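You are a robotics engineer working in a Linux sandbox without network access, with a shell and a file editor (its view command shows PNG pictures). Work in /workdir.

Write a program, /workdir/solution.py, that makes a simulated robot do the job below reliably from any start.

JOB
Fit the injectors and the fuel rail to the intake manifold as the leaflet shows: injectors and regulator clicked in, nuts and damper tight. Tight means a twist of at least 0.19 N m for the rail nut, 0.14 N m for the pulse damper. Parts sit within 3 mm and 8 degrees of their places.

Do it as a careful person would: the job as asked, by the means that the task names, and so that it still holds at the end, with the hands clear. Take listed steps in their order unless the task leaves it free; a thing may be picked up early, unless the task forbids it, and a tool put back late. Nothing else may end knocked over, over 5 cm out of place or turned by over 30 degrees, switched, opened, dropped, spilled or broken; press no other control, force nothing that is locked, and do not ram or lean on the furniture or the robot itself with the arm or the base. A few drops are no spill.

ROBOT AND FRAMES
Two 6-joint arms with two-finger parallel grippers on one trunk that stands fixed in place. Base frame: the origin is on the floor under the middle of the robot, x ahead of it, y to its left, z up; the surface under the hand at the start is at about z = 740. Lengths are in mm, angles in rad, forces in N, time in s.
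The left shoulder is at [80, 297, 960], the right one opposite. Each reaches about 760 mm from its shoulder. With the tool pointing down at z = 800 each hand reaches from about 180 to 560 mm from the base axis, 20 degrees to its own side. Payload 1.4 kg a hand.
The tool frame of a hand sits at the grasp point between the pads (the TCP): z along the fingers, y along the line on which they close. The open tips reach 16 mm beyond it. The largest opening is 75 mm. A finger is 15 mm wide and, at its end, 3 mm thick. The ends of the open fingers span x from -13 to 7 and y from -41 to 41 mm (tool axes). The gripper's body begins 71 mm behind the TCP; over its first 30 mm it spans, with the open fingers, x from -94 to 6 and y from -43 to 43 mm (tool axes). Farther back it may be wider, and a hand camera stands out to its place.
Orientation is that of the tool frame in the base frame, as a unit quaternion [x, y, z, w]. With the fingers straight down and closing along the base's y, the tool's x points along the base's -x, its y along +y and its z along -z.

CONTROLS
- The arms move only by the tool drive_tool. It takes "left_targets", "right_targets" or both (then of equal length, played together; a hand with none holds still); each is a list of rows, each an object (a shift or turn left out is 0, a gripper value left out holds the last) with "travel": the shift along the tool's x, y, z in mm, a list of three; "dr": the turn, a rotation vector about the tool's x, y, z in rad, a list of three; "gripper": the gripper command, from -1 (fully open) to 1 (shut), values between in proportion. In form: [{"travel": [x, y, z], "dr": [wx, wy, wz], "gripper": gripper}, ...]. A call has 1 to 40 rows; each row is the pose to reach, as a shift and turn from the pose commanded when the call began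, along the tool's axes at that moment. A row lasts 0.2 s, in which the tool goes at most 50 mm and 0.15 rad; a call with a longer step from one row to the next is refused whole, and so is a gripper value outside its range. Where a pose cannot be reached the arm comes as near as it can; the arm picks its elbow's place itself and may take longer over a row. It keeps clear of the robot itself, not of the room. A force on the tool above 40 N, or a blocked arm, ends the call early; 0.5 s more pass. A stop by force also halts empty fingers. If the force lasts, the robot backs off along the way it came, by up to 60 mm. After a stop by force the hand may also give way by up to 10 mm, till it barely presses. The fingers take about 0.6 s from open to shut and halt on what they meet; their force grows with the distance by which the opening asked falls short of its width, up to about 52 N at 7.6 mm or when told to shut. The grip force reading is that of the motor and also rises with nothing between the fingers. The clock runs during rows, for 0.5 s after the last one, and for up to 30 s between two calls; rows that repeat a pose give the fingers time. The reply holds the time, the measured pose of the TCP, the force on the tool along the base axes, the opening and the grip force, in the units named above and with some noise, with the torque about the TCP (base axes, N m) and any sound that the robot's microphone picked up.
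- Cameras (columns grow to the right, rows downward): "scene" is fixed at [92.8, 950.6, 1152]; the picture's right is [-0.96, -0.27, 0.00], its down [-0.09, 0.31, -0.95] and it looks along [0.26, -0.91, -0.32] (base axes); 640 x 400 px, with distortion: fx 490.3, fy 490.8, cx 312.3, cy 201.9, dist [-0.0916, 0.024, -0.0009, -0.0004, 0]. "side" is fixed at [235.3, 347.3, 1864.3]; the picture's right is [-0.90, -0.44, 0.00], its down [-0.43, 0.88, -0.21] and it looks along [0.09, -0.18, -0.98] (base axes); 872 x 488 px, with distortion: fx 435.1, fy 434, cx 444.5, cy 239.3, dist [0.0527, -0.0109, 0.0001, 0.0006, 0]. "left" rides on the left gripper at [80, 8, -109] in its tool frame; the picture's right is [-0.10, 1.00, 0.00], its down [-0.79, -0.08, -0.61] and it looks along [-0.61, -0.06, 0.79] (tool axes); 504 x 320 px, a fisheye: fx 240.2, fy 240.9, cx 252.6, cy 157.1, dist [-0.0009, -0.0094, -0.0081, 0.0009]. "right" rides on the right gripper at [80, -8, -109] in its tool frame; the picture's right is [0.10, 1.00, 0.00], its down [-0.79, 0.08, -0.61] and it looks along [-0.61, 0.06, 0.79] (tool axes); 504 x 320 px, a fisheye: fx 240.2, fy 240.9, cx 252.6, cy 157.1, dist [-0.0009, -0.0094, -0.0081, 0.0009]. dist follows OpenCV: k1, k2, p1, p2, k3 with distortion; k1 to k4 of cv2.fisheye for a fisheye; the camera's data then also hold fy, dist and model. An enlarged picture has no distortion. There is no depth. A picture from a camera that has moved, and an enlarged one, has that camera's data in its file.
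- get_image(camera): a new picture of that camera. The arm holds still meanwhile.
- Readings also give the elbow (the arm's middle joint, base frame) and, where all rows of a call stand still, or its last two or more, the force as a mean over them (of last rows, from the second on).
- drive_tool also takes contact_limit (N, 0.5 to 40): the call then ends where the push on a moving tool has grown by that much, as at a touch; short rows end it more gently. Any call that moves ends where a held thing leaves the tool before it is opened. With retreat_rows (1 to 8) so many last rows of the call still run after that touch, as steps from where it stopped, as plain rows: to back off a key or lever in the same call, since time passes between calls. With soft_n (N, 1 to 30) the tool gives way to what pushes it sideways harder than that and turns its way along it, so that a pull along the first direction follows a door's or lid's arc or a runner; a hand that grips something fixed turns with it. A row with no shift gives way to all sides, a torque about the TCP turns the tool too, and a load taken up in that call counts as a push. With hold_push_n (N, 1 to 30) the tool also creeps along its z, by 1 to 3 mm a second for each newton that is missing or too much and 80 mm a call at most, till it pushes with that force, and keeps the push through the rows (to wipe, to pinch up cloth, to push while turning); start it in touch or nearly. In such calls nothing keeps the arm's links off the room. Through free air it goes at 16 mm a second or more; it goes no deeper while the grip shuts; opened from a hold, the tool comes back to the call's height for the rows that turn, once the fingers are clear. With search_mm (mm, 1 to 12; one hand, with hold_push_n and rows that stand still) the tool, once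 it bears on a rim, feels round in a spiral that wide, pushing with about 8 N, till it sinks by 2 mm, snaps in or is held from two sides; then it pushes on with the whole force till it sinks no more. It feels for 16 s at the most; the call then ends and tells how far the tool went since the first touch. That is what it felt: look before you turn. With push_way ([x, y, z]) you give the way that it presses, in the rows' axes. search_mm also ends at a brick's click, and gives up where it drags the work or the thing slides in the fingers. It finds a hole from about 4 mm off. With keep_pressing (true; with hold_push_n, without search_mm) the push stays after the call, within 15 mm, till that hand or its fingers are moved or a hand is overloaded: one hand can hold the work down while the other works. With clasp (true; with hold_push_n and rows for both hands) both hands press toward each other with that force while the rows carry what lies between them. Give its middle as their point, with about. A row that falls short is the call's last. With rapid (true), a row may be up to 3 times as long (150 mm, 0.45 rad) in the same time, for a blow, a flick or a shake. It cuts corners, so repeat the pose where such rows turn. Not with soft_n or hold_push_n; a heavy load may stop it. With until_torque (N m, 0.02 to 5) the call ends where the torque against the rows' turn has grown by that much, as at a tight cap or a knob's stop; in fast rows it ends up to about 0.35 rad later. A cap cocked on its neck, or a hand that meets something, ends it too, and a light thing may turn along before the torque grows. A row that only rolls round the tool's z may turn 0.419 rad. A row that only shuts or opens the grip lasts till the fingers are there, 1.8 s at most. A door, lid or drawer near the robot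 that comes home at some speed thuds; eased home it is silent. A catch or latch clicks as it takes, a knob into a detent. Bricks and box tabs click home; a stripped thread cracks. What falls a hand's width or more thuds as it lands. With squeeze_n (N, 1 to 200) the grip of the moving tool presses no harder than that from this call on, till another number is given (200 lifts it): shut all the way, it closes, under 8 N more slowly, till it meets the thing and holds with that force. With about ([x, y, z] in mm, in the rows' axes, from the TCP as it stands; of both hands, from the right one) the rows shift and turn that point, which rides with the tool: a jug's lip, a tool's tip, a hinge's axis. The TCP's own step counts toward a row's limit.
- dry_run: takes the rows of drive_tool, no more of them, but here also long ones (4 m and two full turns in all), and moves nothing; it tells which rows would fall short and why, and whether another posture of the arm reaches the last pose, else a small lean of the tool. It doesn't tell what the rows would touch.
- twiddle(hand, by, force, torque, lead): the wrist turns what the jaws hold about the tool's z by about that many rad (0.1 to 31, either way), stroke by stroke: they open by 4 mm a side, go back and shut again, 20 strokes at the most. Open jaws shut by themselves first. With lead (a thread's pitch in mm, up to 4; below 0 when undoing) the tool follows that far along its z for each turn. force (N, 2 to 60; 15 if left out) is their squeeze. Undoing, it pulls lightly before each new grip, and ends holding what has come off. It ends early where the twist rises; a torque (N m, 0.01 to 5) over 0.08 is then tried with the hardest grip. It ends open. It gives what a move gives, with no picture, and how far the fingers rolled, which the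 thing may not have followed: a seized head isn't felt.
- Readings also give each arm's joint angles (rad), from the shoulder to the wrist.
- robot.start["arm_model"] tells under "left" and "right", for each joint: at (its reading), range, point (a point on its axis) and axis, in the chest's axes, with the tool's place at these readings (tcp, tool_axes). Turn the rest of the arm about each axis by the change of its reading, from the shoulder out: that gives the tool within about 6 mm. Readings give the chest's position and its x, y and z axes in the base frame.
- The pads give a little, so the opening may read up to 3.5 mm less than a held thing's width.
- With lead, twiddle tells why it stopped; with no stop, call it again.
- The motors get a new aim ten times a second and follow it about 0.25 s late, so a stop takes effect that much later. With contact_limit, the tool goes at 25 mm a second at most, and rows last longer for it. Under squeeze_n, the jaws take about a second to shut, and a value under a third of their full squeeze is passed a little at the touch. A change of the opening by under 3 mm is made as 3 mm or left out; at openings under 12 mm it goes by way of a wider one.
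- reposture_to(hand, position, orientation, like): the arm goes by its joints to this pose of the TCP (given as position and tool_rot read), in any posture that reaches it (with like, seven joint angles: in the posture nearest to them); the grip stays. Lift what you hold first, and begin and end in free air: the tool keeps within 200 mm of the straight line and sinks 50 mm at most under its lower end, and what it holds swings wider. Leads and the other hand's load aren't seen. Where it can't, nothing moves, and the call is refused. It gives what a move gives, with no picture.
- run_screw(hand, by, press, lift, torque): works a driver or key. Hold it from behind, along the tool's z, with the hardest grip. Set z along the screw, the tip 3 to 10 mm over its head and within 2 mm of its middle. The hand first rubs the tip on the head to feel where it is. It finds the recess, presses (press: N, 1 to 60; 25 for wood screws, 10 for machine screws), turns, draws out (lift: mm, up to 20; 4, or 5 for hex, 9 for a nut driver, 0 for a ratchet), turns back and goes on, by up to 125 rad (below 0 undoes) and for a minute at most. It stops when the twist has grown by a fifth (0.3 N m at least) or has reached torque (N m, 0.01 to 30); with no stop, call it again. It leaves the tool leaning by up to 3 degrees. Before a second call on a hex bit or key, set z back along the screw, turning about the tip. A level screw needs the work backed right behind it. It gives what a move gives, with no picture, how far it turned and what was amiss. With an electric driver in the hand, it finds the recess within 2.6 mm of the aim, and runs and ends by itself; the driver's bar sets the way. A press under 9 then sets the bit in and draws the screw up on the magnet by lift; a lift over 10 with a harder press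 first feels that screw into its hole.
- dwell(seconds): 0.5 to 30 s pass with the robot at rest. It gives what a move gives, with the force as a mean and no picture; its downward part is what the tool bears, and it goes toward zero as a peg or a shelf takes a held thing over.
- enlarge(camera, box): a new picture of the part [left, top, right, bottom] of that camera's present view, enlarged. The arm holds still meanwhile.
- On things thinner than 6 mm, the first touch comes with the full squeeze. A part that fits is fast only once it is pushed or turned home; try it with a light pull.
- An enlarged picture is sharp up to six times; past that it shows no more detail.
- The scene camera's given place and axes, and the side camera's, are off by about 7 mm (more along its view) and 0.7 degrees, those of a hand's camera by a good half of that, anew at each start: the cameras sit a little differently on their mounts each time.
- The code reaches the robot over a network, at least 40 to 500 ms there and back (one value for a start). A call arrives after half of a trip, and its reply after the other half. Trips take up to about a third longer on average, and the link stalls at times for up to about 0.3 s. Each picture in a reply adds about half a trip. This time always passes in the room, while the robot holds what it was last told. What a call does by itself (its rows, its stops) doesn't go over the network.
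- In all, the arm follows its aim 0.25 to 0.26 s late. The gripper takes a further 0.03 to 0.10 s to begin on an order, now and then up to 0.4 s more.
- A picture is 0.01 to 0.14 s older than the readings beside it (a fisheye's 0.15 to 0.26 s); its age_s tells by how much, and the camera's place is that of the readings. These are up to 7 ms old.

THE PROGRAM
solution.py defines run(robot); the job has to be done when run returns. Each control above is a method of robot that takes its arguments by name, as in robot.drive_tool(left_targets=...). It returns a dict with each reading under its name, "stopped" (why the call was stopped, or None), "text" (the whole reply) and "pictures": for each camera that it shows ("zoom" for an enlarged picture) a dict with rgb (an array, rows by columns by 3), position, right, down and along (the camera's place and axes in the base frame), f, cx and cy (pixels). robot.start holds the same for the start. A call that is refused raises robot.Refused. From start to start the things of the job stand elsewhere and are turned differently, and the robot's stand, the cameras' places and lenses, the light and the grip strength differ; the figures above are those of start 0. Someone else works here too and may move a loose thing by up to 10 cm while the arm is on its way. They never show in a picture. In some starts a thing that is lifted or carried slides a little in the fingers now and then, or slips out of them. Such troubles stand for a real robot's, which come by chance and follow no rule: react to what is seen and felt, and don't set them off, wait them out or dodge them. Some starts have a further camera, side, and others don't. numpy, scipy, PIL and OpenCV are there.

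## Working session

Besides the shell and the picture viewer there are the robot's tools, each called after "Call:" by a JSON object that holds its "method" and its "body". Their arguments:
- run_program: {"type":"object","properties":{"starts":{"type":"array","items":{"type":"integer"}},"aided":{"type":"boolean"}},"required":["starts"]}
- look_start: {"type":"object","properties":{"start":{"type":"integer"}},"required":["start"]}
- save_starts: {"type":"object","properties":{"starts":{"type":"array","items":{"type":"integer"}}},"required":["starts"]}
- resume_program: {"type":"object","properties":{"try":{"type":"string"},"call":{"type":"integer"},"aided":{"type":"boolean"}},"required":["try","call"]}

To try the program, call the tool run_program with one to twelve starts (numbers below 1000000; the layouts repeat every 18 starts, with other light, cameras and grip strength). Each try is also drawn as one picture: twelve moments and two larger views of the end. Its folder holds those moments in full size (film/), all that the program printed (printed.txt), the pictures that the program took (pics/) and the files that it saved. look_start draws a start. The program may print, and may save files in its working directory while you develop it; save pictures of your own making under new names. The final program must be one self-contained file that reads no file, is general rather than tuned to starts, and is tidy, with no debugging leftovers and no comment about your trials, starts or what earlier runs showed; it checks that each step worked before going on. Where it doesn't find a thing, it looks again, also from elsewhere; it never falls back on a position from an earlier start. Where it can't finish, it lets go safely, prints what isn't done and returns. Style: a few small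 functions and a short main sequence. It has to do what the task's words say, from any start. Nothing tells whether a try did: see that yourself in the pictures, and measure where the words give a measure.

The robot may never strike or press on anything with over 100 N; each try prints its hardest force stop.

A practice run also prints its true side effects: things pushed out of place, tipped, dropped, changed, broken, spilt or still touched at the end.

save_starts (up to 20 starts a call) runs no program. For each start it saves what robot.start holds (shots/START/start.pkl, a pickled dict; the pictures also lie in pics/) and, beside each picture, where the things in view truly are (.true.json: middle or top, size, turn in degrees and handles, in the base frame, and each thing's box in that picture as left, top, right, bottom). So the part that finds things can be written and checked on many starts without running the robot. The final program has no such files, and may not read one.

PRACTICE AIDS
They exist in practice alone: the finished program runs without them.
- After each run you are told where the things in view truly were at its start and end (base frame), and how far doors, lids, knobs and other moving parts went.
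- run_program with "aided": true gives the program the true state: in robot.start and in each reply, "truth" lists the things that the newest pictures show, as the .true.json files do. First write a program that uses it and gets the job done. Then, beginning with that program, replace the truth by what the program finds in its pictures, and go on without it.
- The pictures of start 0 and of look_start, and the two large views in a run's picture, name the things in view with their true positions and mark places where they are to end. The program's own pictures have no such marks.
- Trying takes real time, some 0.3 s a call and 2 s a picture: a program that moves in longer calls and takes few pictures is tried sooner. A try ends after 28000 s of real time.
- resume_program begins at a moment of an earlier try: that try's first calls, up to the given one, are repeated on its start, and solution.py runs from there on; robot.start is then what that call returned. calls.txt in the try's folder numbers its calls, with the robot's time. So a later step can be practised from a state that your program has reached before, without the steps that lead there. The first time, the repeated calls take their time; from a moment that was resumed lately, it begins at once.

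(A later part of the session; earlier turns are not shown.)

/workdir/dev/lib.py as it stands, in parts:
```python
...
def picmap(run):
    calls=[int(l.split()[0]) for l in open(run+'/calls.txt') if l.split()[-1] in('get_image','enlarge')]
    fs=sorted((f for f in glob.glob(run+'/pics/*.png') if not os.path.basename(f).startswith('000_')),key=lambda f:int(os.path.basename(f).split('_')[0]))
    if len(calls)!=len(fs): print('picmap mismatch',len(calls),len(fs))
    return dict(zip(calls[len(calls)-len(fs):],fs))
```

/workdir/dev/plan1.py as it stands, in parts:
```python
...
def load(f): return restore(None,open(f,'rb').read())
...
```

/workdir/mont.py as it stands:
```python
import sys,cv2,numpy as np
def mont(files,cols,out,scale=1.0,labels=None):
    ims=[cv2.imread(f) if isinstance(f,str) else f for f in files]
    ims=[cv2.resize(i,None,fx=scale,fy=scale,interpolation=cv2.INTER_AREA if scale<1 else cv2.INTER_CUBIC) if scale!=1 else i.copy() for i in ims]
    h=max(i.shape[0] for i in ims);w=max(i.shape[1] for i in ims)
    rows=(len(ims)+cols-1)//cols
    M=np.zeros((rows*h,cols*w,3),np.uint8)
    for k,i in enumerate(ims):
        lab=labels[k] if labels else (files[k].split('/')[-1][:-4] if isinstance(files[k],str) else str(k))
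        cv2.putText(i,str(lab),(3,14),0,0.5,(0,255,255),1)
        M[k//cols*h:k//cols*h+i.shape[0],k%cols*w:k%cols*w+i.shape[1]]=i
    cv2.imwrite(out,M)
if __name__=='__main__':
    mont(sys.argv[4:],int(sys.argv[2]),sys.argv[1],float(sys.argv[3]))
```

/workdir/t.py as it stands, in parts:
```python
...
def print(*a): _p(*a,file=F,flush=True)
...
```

```bash
cd /workdir && ls runs/069_start238 && cat runs/069_start238/printed.txt | head -20; ls runs/069_start238/pics | wc -l; ls runs/069_start238/film; cat dev/seq.py; awk 'NR%100==0' runs/069_start238/calls.txt | head -50
```

```text
calls.txt
film
film.png
pics
printed.txt
solution.py
Trouble: the nut is not where it was.
Trouble: the regulator cannot reach its place as it is held.
Trouble: the damper is not where it was.
Trouble: the left arm was stopped on its way.
Trouble: no further damper is to be found.
Trouble: no further damper is to be found.
Trouble: no further damper is to be found.
Trouble: no further damper is to be found.
Trouble: the damper is not where it was.
Trouble: no further damper is to be found.
Trouble: the damper is not where it was.
Trouble: no further damper is to be found.
Stopped: no further damper is to be found.
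Not done: damper.
2854
00_0s.png
01_111s.png
02_365s.png
03_866s.png
04_1319s.png
05_2012s.png
06_3056s.png
07_3764s.png
08_4635s.png
09_5698s.png
10_7005s.png
11_8183s.png
exec(open('dev/lib.py').read())
run=sys.argv[1];a,b=int(sys.argv[2]),int(sys.argv[3])
pm=picmap(run)
T={int(l.split()[0]):float(l.split()[1]) for l in open(run+'/calls.txt')}
sel=[(c,f) for c,f in pm.items() if a<=c<=b and ('zoom' in f or len(sys.argv)>5)]
n=int(sys.argv[4]); sel=sel[:n]
print(len(sel),sel[-1])
cols=int(np.ceil((len(sel)*1.6)**.5))
ims=[cv2.imread(f) for c,f in sel];s=1500//cols
ims=[cv2.resize(i,(s,s*i.shape[0]//i.shape[1]),interpolation=cv2.INTER_AREA) for i in ims]
mont(ims,cols,'/tmp/a.png',1,[f'{c} {T[c]:.0f}' for c,f in sel])
100 167.8 s enlarge
200 326.8 s drive_tool
300 452.2 s drive_tool
400 576.3 s drive_tool
500 731.5 s enlarge
600 874.0 s drive_tool
700 1009.6 s drive_tool
800 1133.9 s enlarge
900 1271.2 s drive_tool
1000 1371.1 s get_image
1100 1534.5 s drive_tool
1200 1702.7 s drive_tool
1300 1853.0 s drive_tool
1400 2030.4 s dwell
1500 2163.9 s drive_tool
1600 2318.5 s drive_tool
1700 2513.4 s drive_tool
1800 2684.6 s enlarge
1900 2888.2 s enlarge
2000 3074.5 s drive_tool
2100 3254.1 s drive_tool
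2200 3428.1 s enlarge
2300 3623.0 s dwell
2400 3809.1 s drive_tool
2500 3971.6 s drive_tool
2600 4143.9 s dwell
2700 4326.5 s enlarge
2800 4517.4 s enlarge
2900 4706.8 s drive_tool
3000 4905.6 s dwell
3100 5075.4 s enlarge
3200 5251.7 s drive_tool
3300 5433.7 s enlarge
3400 5623.1 s drive_tool
3500 5805.9 s enlarge
3600 5981.2 s enlarge
3700 6189.9 s drive_tool
3800 6365.3 s enlarge
3900 6562.4 s dwell
4000 6759.2 s dwell
4100 6917.0 s dwell
4200 7089.4 s enlarge
4300 7269.6 s enlarge
4400 7457.6 s enlarge
4500 7645.2 s drive_tool
4600 7833.6 s enlarge
4700 8012.2 s drive_tool
```

View /workdir/runs/069_start238/film.png

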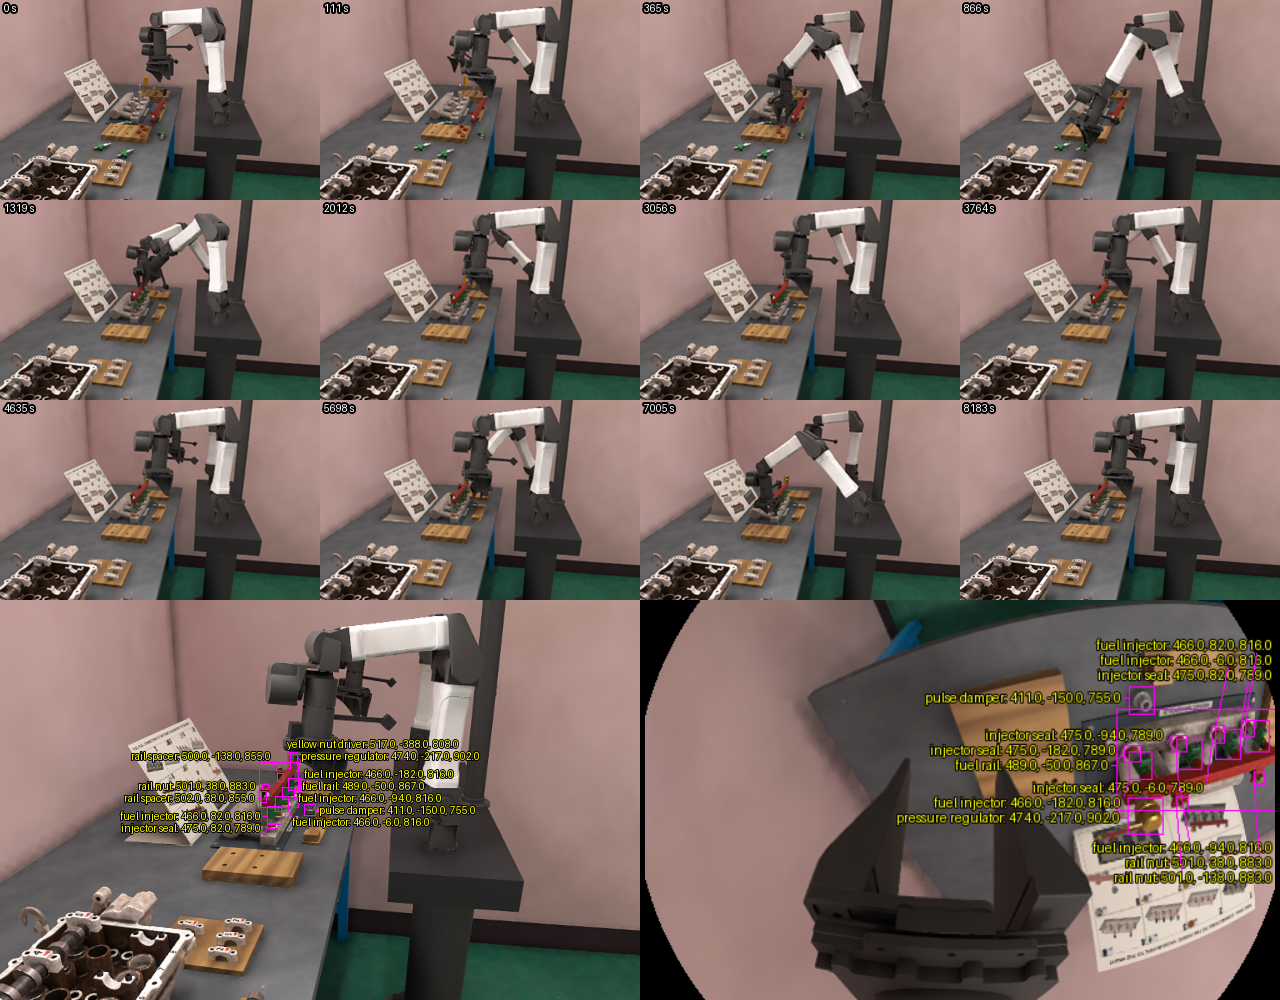

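```bash
cd /workdir && OMP_NUM_THREADS=1 python3 dev/seq.py runs/069_start238 1450 1900 112
```

```text
97 (1900, 'runs/069_start238/pics/1970_zoom.png')
```

View /tmp/a.png

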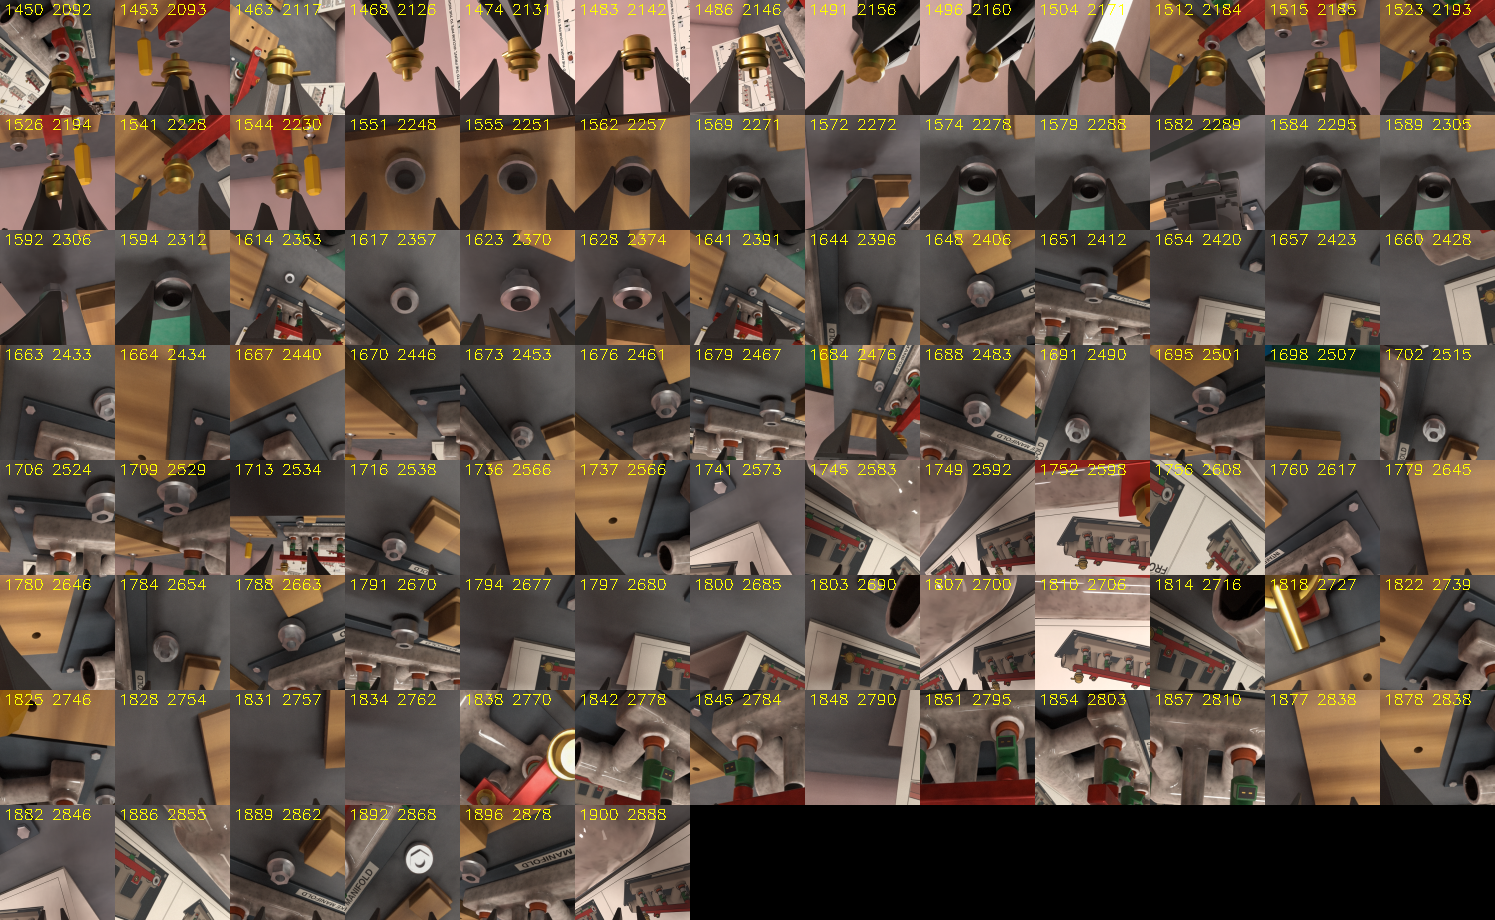

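```bash
cd /workdir && sed -n '1560,1645p' runs/069_start238/calls.txt | awk '{printf "%s %s %s | ", $1,$2,$4} END{print ""}'; OMP_NUM_THREADS=1 python3 dev/seq.py runs/069_start238 1565 1645 24 all
```

```text
1560 2255.8 drive_tool | 1561 2256.8 dwell | 1562 2256.9 enlarge | 1563 2261.2 drive_tool | 1564 2264.4 drive_tool | 1565 2265.3 drive_tool | 1566 2269.7 drive_tool | 1567 2270.8 dwell | 1568 2270.9 get_image | 1569 2270.9 enlarge | 1570 2272.1 dwell | 1571 2272.2 get_image | 1572 2272.3 enlarge | 1573 2278.4 dwell | 1574 2278.4 enlarge | 1575 2283.2 drive_tool | 1576 2286.8 drive_tool | 1577 2287.8 dwell | 1578 2287.9 get_image | 1579 2288.0 enlarge | 1580 2289.1 dwell | 1581 2289.2 get_image | 1582 2289.3 enlarge | 1583 2294.8 dwell | 1584 2294.9 enlarge | 1585 2299.9 drive_tool | 1586 2303.9 drive_tool | 1587 2304.9 dwell | 1588 2305.0 get_image | 1589 2305.1 enlarge | 1590 2306.2 dwell | 1591 2306.3 get_image | 1592 2306.4 enlarge | 1593 2311.4 dwell | 1594 2311.5 enlarge | 1595 2313.3 drive_tool | 1596 2314.3 dwell | 1597 2315.1 drive_tool | 1598 2316.3 drive_tool | 1599 2317.4 dwell | 1600 2318.5 drive_tool | 1601 2322.9 drive_tool | 1602 2326.6 drive_tool | 1603 2330.2 drive_tool | 1604 2334.7 drive_tool | 1605 2337.5 drive_tool | 1606 2344.1 drive_tool | 1607 2345.6 drive_tool | 1608 2346.6 drive_tool | 1609 2347.6 drive_tool | 1610 2348.8 drive_tool | 1611 2352.2 drive_tool | 1612 2353.2 dwell | 1613 2353.3 get_image | 1614 2353.4 enlarge | 1615 2355.6 drive_tool | 1616 2356.6 dwell | 1617 2356.8 enlarge | 1618 2362.4 drive_tool | 1619 2363.2 drive_tool | 1620 2366.0 drive_tool | 1621 2368.8 drive_tool | 1622 2369.9 dwell | 1623 2370.0 enlarge | 1624 2371.2 drive_tool | 1625 2372.0 drive_tool | 1626 2372.8 drive_tool | 1627 2373.9 dwell | 1628 2374.0 enlarge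 | 1629 2375.0 drive_tool | 1630 2376.0 drive_tool | 1631 2377.4 drive_tool | 1632 2378.5 dwell | 1633 2379.6 dwell | 1634 2380.5 drive_tool | 1635 2381.7 drive_tool | 1636 2384.6 drive_tool | 1637 2387.1 drive_tool | 1638 2389.9 drive_tool | 1639 2390.9 dwell | 1640 2391.0 get_image | 1641 2391.1 enlarge | 1642 2394.8 drive_tool | 1643 2395.8 dwell | 1644 2395.9 enlarge | 1645 2401.7 drive_tool | 
23 (1644, 'runs/069_start238/pics/1711_zoom.png')
```

View /tmp/a.png

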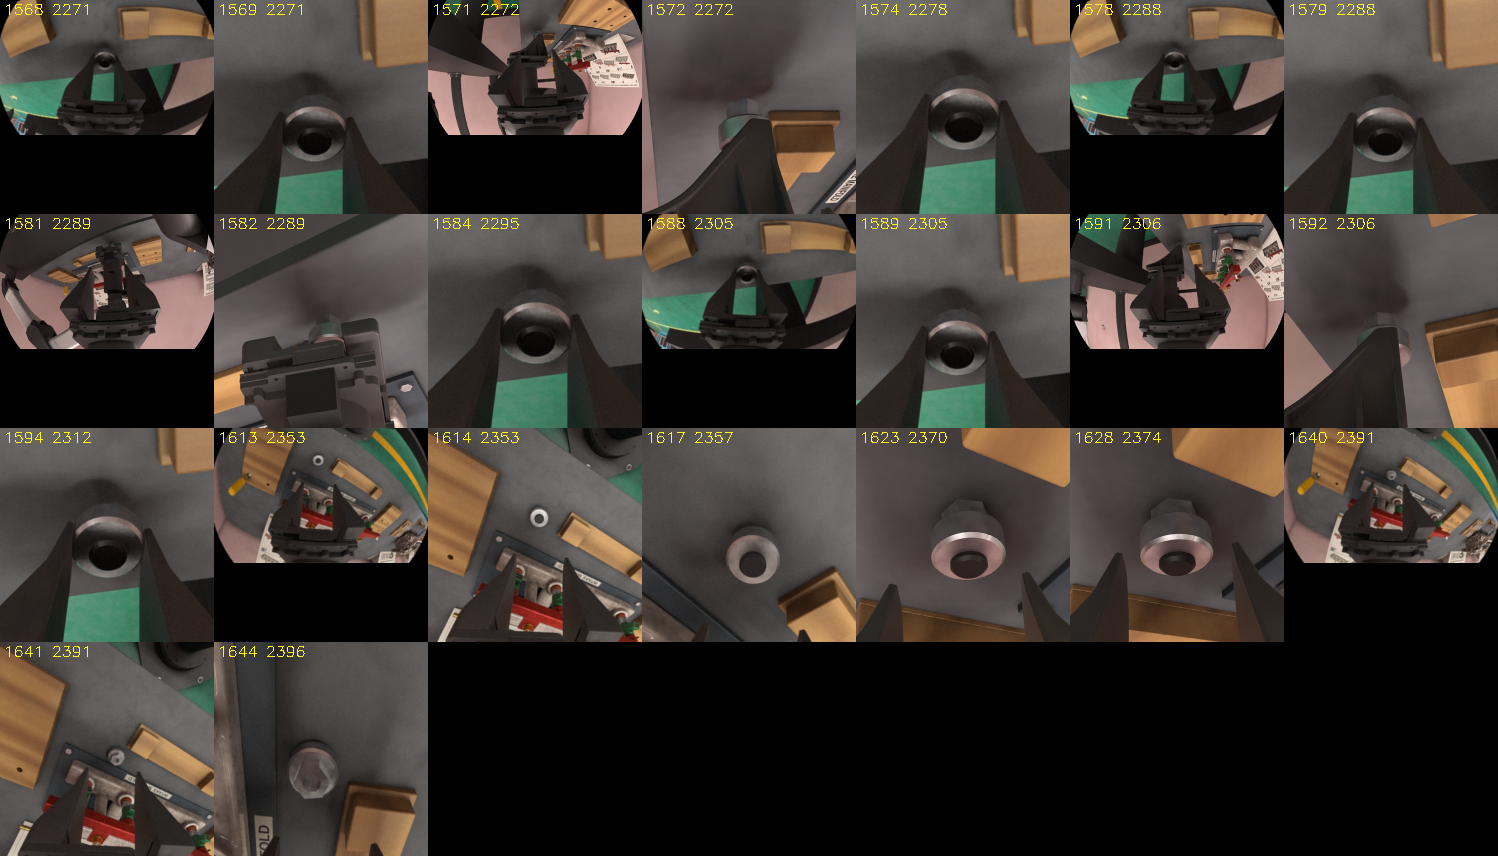

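```bash
cd /workdir && cat dev/lib.py | head -40; cat > /tmp/p.py <<'E'
exec(open('dev/lib.py').read())
import json
run='runs/069_start238'
pm=picmap(run)
for c in (1569,1613,1617,1623,1628,1640,1644):
    f=pm[c];j=json.load(open(f.replace('.png','.json')))
    print(c,f[-14:],{k:(np.round(v,2).tolist() if not isinstance(v,str) else v) for k,v in j.items()})
E
OMP_NUM_THREADS=1 python3 /tmp/p.py; ls shots | head -30
```

```text
import glob,pickle,sys,os,json
sys.path.insert(0,'/workdir')
from mont import mont
for f in sorted(glob.glob('/workdir/src/*.py')): exec(compile(open(f).read(),f,'exec'))
np.set_printoptions(suppress=True,precision=2,linewidth=170)
def draw(view,items,im=None,k=1,col=(0,255,255),step=1.0,screens=()):
    if im is None: im=cv2.resize(view.rgb[...,::-1],None,fx=k,fy=k,interpolation=cv2.INTER_CUBIC) if k!=1 else view.rgb[...,::-1].copy()
    for shape,T in items:
        o=Outline(view,shape,inverse(view.at)@T,[(s,inverse(view.at)@t) for s,t in screens],step)
        for p in (o.origin+.5)*k-.5:
            x,y=int(round(p[0])),int(round(p[1]))
            if 0<=y<im.shape[0] and 0<=x<im.shape[1]: im[y,x]=col
    return im
def tri(obs):
    A=np.zeros((3,3));b=np.zeros(3)
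    for v,p in obs:
        r=v.rays([p])[0];M=np.eye(3)-np.outer(r,r);A+=M;b+=M@v.at[:3,3]
    x=np.linalg.solve(A,b)
    return x,[round(float(norm(v.project(x)-p)),1) for v,p in obs]
class Bag: pass
def load_rec(path):
    rec,man,TR=pickle.load(open(path,'rb'));out=[]
    for r in rec:
        v=View.__new__(View);v.__dict__.update(r['d']);v.rgb=cv2.imdecode(r['rgb'],1)
        v.smooth=cv2.GaussianBlur(np.log(v.rgb.astype(np.float32)+12),(0,0),.8)
        v.tag=r['tag'];v.hand=[(fingers(round(r['gap'])),inverse(r['mount']))];v.arm=Bag();v.arm.side=r['side'];v.arm.things=[];v.arm.mount=r['mount'];v.arm.other=Bag();v.arm.other.at=r['other'];v.arm.other.gap=75
        out.append(v)
    return out,man,TR
def state(path):
    import glob as g
    src=open('/workdir/dev/tail_common.py').read().replace('open("log.txt", "a")','open("/tmp/log.txt","a")')
    if 'restore' not in globals(): exec(src,globals())
    return restore(None,open(sorted(g.glob(path))[-1],'rb').read())
def pic(path,arm):
    d=json.load(open(path.replace('.png','.json')));d['rgb']=cv2.imread(path)[...,::-1]
    view=View(d);arm.set_read(view.given@inverse(arm.given_mount))
    view.at,view.arm=arm.at@arm.mount,arm;view.hand=[(fingers(round(arm.gap)),inverse(arm.mount))]
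    return view
def kv(run,n):
    b=state(f'{run}/kv/{n:04d}_m.pkl');i,vs=pickle.load(open(f'{run}/kv/{n:04d}_v.pkl','rb'));out=[]
1569 /1635_zoom.png {'position': [420.7, 77.4, 887.7], 'right': [-0.19, -0.98, 0.08], 'down': [-0.74, 0.2, 0.64], 'along': [-0.65, 0.07, -0.76], 'f': 727.7, 'cx': 254.0, 'cy': 353.6, 'age_s': 0.22}
1613 1679_right.png {'position': [313.2, -224.1, 1049.5], 'right': [-0.45, 0.89, 0.02], 'down': [0.79, 0.39, 0.48], 'along': [0.42, 0.24, -0.87], 'f': 240.2, 'cx': 252.6, 'cy': 157.1, 'fy': 240.9, 'dist': [-0.0, -0.01, -0.01, 0.0], 'model': 'fisheye', 'age_s': 0.22}
1617 /1684_zoom.png {'position': [316.0, -259.8, 931.1], 'right': [-0.76, 0.65, 0.04], 'down': [0.5, 0.53, 0.69], 'along': [0.43, 0.54, -0.72], 'f': 716.9, 'cx': 279.2, 'cy': 549.0, 'age_s': 0.21}
1623 /1690_zoom.png {'position': [289.2, -77.0, 872.7], 'right': [0.87, 0.49, 0.04], 'down': [0.17, -0.37, 0.91], 'along': [0.46, -0.79, -0.41], 'f': 992.2, 'cx': 233.4, 'cy': 499.7, 'age_s': 0.25}
1628 /1695_zoom.png {'position': [293.7, -84.7, 848.2], 'right': [0.85, 0.52, 0.04], 'down': [0.17, -0.35, 0.92], 'along': [0.49, -0.78, -0.39], 'f': 871.0, 'cx': 243.9, 'cy': 410.0, 'age_s': 0.24}
1640 1707_right.png {'position': [313.8, -217.1, 1050.0], 'right': [-0.45, 0.89, 0.02], 'down': [0.79, 0.39, 0.48], 'along': [0.42, 0.23, -0.88], 'f': 240.2, 'cx': 252.6, 'cy': 157.1, 'fy': 240.9, 'dist': [-0.0, -0.01, -0.01, 0.0], 'model': 'fisheye', 'age_s': 0.22}
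1644 /1711_zoom.png {'position': [416.4, -234.4, 938.7], 'right': [-0.99, -0.09, 0.09], 'down': [-0.01, 0.77, 0.64], 'along': [-0.12, 0.63, -0.76], 'f': 724.9, 'cx': 277.7, 'cy': 549.5, 'age_s': 0.22}
0
1
10
11
12
13
14
15
16
17
2
3
4
5
6
7
8
9
```

```bash
cd /workdir && for r in 231 233; do echo $r; awk '$4=="dwell"{if(p=="dwell")print $1,$2} {p=$4}' runs/069_start$r/calls.txt | tr '\n' ';'; echo; done
```

```text
231
1150 1737.1;1175 1805.3;1195 1863.5;
233
208 392.2;1220 1853.0;
```

```bash
cd /workdir && cat > solution.py <<'E'
def run(robot):
    print(robot.start["text"][:1500])
    for cam in ("left", "right", "scene", "side"):
        try:
            r = robot.get_image(camera=cam)
            print(cam, [(t["name"], t["centre"], t.get("tilt")) for t in r.get("truth", []) if t["name"] in ("pulse damper", "rail rest", "fittings board")])
        except robot.Refused as e:
            print(cam, e)
    robot.enlarge(camera="left", box=[170, 20, 340, 190])
    robot.enlarge(camera="scene", box=[200, 140, 400, 300])
    robot.enlarge(camera="right", box=[300, 0, 500, 200])
E
```

```text
(no output)
```

Call:
{"method": "resume_program", "body": {"try": "069_start238", "call": 1631, "aided": true}}

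```text
start 238: the program ran to its end; ended at 2378 s after 7 calls; force stops 0; side effects: none; picture: runs/070_start238/film.png
truly, at the start (base frame, mm): injector seal middle [390.0, 298.0, 772.0], turned -90.0 degrees; injector seal middle [414.0, 266.0, 772.0], turned -90.0 degrees; injector seal middle [390.0, 234.0, 772.0], turned -90.0 degrees; injector seal middle [414.0, 202.0, 772.0], turned -90.0 degrees; rail spacer middle [373.0, -301.0, 783.0], turned -90.0 degrees; rail spacer middle [373.0, -351.0, 783.0], turned -90.0 degrees; fuel rail middle [381.0, -31.0, 777.0], turned -92.0 degrees; fuel injector middle [519.0, 142.0, 755.0], turned -32.0 degrees; fuel injector middle [429.0, 426.0, 749.0], turned 141.0 degrees; fuel injector middle [316.0, 235.0, 749.0], turned -1.0 degrees; fuel injector middle [542.0, 391.0, 749.0], turned 132.0 degrees; rail nut middle [433.0, -301.0, 771.0], turned -90.0 degrees; rail nut middle [433.0, -351.0, 771.0], turned -90.0 degrees; pressure regulator middle [483.0, -472.0, 758.0], turned -4.0 degrees; pulse damper middle [402.0, -394.0, 781.0], turned -90.0 degrees; fittings board middle [448.0, -346.0, 753.0], turned -90.0 degrees
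truly, at the end (base frame, mm): injector seal middle [475.0, -182.0, 789.0], turned -59.0 degrees; injector seal middle [475.0, -94.0, 789.0], turned -57.0 degrees; injector seal middle [475.0, 82.0, 789.0], turned 79.0 degrees; injector seal middle [475.0, -6.0, 789.0], turned -140.0 degrees; rail spacer middle [500.0, -138.0, 855.0], turned -53.0 degrees; rail spacer middle [502.0, 38.0, 855.0], turned -7.0 degrees; fuel rail middle [490.0, -50.0, 867.0], turned -90.0 degrees; fuel injector middle [466.0, -182.0, 816.0], turned -89.0 degrees; fuel injector middle [466.0, -6.0, 816.0], turned -90.0 degrees; fuel injector middle [466.0, -94.0, 816.0], turned -90.0 degrees; fuel injector middle [466.0, 82.0, 816.0], turned -90.0 degrees; rail nut middle [501.0, 38.0, 883.0], turned 8.0 degrees; rail nut middle [501.0, -138.0, 883.0], turned -67.0 degrees; pressure regulator middle [474.0, -217.0, 902.0], turned -91.0 degrees; pulse damper middle [411.0, -150.0, 755.0], turned -19.0 degrees; rail rest middle [367.0, -31.0, 754.0], turned -92.0 degrees
time_s: 2377.4
left_position: [362.4, -193.5, 807.0]
left_tool_rot: [0.436, 0.864, -0.121, 0.222]
left_force: [0.2, -0.8, 0.0]
left_moment: [0.0, -0.01, -0.01]
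left_finger_gap: 0.0
left_grip_force: 42.1
left_joint angles: [1.023, 1.073, 0.0, 0.93, 0.627, 1.599, 0.08]
left_elbow: [191.1, 85.1, 1086.1]
right_position: [280.1, -380.3, 1009.2]
right_tool_rot: [0.212, 0.977, 0.0, -0.003]
right_force: [0.0, 0.9, 0.3]
right_moment: [-0.03, 0.0, 0.03]
right_finger_gap: 44.5
right_grip_force: 0.2
right_joint angles: [-0.361, 0.031, 0.0, 1.677, 1.436, 1.573, 0.066]
right_elbow: [87.0, -310.0, 1223.8]
left joints allow a turn about the tool's z of: [2.094, -1.92]
chest position: [0.1, 0.0, 960.1]
chest axes: [[1.0, 0.0, 0.0], [0.0, 1.0, 0.0], [0.0, 0.0, 1.0]]
stopped in row 3 (left hand): the held thing left the tool; the commanded pose is now the measured one
left [('pulse damper', [415.0, -147.0, 756.0], 160), ('rail rest', [367.0, -31.0, 754.0], 0)]
right [('pulse damper', [409.0, -152.0, 757.0], 173), ('rail rest', [367.0, -31.0, 754.0], 0)]
scene [('pulse damper', [413.0, -149.0, 756.0], 171), ('rail rest', [367.0, -31.0, 754.0], 0), ('fittings board', [448.0, -346.0, 753.0], 0)]
side [('pulse damper', [411.0, -150.0, 755.0], 179), ('rail rest', [367.0, -31.0, 754.0], 0)]
```

```bash
cd /workdir && cp keep/v2.py solution.py && cp -r src keep/src_v2 && cat dev/tail_common.py res2.sh dev/full.py; sed -n 40,80p dev/lib.py; ls dev
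```

```text
# ================================================================ DEV ONLY
import pickle, time, traceback, base64, os
np.set_printoptions(suppress=True, precision=2, linewidth=190)
LOG = open("log.txt", "a")
T0 = time.time()
DEG = np.array([1, 1, 1, 57.3, 57.3, 57.3])
cv2.setNumThreads(1)
try:
    import ctypes,re as _re
        _l=ctypes.CDLL(_p)
        for _n in ('openblas_set_num_threads','scipy_openblas_set_num_threads64_','scipy_openblas_set_num_threads','openblas_set_num_threads64_'):
            if hasattr(_l,_n): getattr(_l,_n)(1)
except Exception: pass
import resource
def usage(): return f'cpu {time.process_time():.0f}s mem {resource.getrusage(resource.RUSAGE_SELF).ru_maxrss//1024}M'
class Counted:
    n = 0
    def __init__(self, robot): self.robot, self.start, self.Refused, self.t, self.truth, self.pics = robot, robot.start, robot.Refused, 0, robot.start.get('truth'), 0
    def __getattr__(self, name):
        def call(**k):
            Counted.n += 1
            r = getattr(self.robot, name)(**k)
            self.t = r.get('time_s', self.t); self.last = r
            if r.get('truth'): self.truth = r['truth']
            txt = r.get('text', '')
            if r.get('stopped') or 'sound' in txt or 'heard' in txt or 'click' in txt or 'thud' in txt or 'crack' in txt:
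                log('   !!', name, r.get('stopped'), {a: b for a, b in r.items() if a.startswith('sound')}, [l for l in txt.split('\n') if not l.startswith(('left', 'right', 'chest', 'time'))][:4])
            return r
        return call
def log(*a):
    print(f"[{Counted.n:4d} {time.time()-T0:5.0f}]", *a, file=LOG, flush=True)
def truth(reply, name):
    return [t for t in (reply.get("truth") or []) if t["name"] == name]
KINDS = {k.name: k for k in list(globals().values()) if isinstance(k, Kind)}
def save(bench, tag, where='st'):
    arms = [{k: v for k, v in a.__dict__.items() if k not in ('robot', 'things', 'other', 'load', 'reply', 'whole')} for a in bench.arms]
    lens = [{k: v for k, v in a.whole.__dict__.items() if k in ('model', 'dist', 'focal', 'centre', 'size')} for a in bench.arms]
    things = [dict({k: v for k, v in t.__dict__.items() if k not in ('shape',)}, kind=t.kind.name, arm=t.arm and t.arm.side) for t in bench.things]
    os.makedirs(where, exist_ok=True)
    pickle.dump((Counted.n, arms, lens, things), open(f'{where}/{Counted.n:04d}_{tag}.pkl', 'wb'))
def restore(robot, blob):
    n, arms, lens, things = pickle.loads(blob); Counted.n = n
    b = Bench.__new__(Bench); b.things, b.lost, b.arms, b.last_seen, b.views = [], [], [], {}, []
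    for d, l in zip(arms, lens):
        a = Arm.__new__(Arm); a.__dict__.update(d); a.robot, a.things, a.load = robot, b.things, None; a.mishaps=d.get('mishaps',[]);a.sounds=d.get('sounds',[]);a.shut=d.get('shut',False)
        if len(a.error)>18: a.wander=a.error[18:];a.error=a.error[:18];a.doubt=a.doubt[:18,:18]
        a.whole = View.__new__(View); a.whole.__dict__.update(l); b.arms.append(a)
    b.arms[0].other, b.arms[1].other = b.arms[::-1]
    for d in things:
        t = Thing(KINDS[d['kind']], d['rest']); t.__dict__.update(d, kind=t.kind, arm=d['arm'] and b.arms[d['arm'] == 'right'])
        if t.arm: t.arm.load = t
        if t.seat is None and t.fitted: t.seat=t.rest
        b.things.append(t)
    b.manifold = b.things[0]
    if robot: [a.note(robot.start) for a in b.arms]
    return b
def draw(view, items, col=(0, 255, 255), step=1.0):
    im = view.rgb[..., ::-1].copy()
    for shape, T, screens in items:
        o = Outline(view, shape, inverse(view.at) @ T, screens, step)
        for x, y in o.origin.round().astype(int): im[y, x] = col
    return im
def snap(view, tag, things=None):
    os.makedirs('ov', exist_ok=True)
    ts = view.arm.things if things is None else things
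    im = draw(view, [(t.shape, t.at, screens_for(view, t)) for t in ts] + [(view.hand[0][0], view.at @ view.hand[0][1], [])], step=1.0 if view.model != 'fisheye' else 3)
    cv2.imwrite(f'ov/{Counted.n:04d}_{tag.replace(" ", "_")}.jpg', im, [cv2.IMWRITE_JPEG_QUALITY, 92])
def rel(bench, at):
    d = inverse(bench.manifold.at) @ at
    return f'{d[:3,3].round(1)} z{d[:3,2].round(2)} x{d[:3,0].round(2)}'
def traced(name, after, before=None):
    f = globals()[name]
    def g(*a, **k):
        if before: before(*a, **k)
        try: r = f(*a, **k)
        except Trouble as e:
            if name in ('look', 'check_hold'): after(None, *a, **k)
            raise
        after(r, *a, **k); return r
    globals()[name] = g
#!/bin/bash
# res2.sh tail state1 state2 ...   (several states, told apart by the robot's time)
cd /workdir; tail=$1; shift
python3 - "$@" > /tmp/blob.py <<'P'
import base64,sys,glob,os
print('BLOBS={')
for g in sys.argv[1:]:
    f=sorted(glob.glob(g))[-1];n=int(os.path.basename(f)[:4]);run=f.split('/st/')[0]
    t=[float(l.split()[1]) for l in open(run+'/calls.txt') if l.split()[0]==str(n)][0]
    print(f'{t}:{base64.b64encode(open(f,"rb").read())!r},');print(run,n,t,file=sys.stderr)
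print('}')
P
./build.sh /tmp/blob.py dev/trace.py $tail
def body(b):
    try:
        if 'BLOB' not in globals(): persist(b,get_bearings);persist(b,survey)
        work(b)
    except Trouble as t: log('GAVE UP',t);print('GAVE UP',t)
    clear_hands(b);log('LEFT',[s.kind.name for s in steps_left(b)])
    b=state(f'{run}/kv/{n:04d}_m.pkl');i,vs=pickle.load(open(f'{run}/kv/{n:04d}_v.pkl','rb'));out=[]
    for r in vs:
        v=View.__new__(View);v.__dict__.update(r['d']);v.rgb=cv2.imdecode(r['rgb'],1)
        v.smooth=cv2.GaussianBlur(np.log(v.rgb.astype(np.float32)+12),(0,0),.8)
        v.arm=b.arms[r['side']=='right'];v.hand=[(fingers(round(v.arm.gap)),inverse(v.arm.mount))];out.append(v)
    return b,(b.things[i] if i else None),out
def kvs(run): return sorted(int(os.path.basename(f)[:4]) for f in glob.glob(run+'/kv/*_v.pkl'))
DEG=np.array([1,1,1,57.3,57.3,57.3])
def picmap(run):
    calls=[int(l.split()[0]) for l in open(run+'/calls.txt') if l.split()[-1] in('get_image','enlarge')]
    fs=sorted((f for f in glob.glob(run+'/pics/*.png') if not os.path.basename(f).startswith('000_')),key=lambda f:int(os.path.basename(f).split('_')[0]))
    if len(calls)!=len(fs): print('picmap mismatch',len(calls),len(fs))
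    return dict(zip(calls[len(calls)-len(fs):],fs))
c1.py
d1.py
dimfit.py
e1.py
e2.py
e3.py
e4.py
e5.py
e6.py
e7.py
ed.py
emod.py
f1.py
f2.py
f3.py
f4.py
full.py
g1.py
gather.py
h1.py
h2.py
h3.py
k1.py
k2.py
k3.py
k4.py
lg.sh
lib.py
m1.py
m2.py
m3.py
one.py
p1.py
p2.py
p3.py
plan1.py
prof.py
q1.py
r1.py
r2.py
run_survey.py
sab.py
seq.py
st1.py
t1.py
t_shove.py
t_survey.py
tail_common.py
trace.py
two.py
v1.py
x.py
y1.py
```

```bash
cd /workdir && OMP_NUM_THREADS=1 python3 - <<'E'
exec(open('dev/lib.py').read())
pm=picmap('runs/069_start238')
cs=[1644,1648,1651,1673,1676,1688,1691,1695,1702,1706,1709,1716,1784,1788,1892]
ims=[cv2.resize(cv2.imread(pm[c]),(300,300)) for c in cs]
mont(ims,5,'/tmp/a.png',1,[str(c) for c in cs])
E
```

```text
(no output)
```

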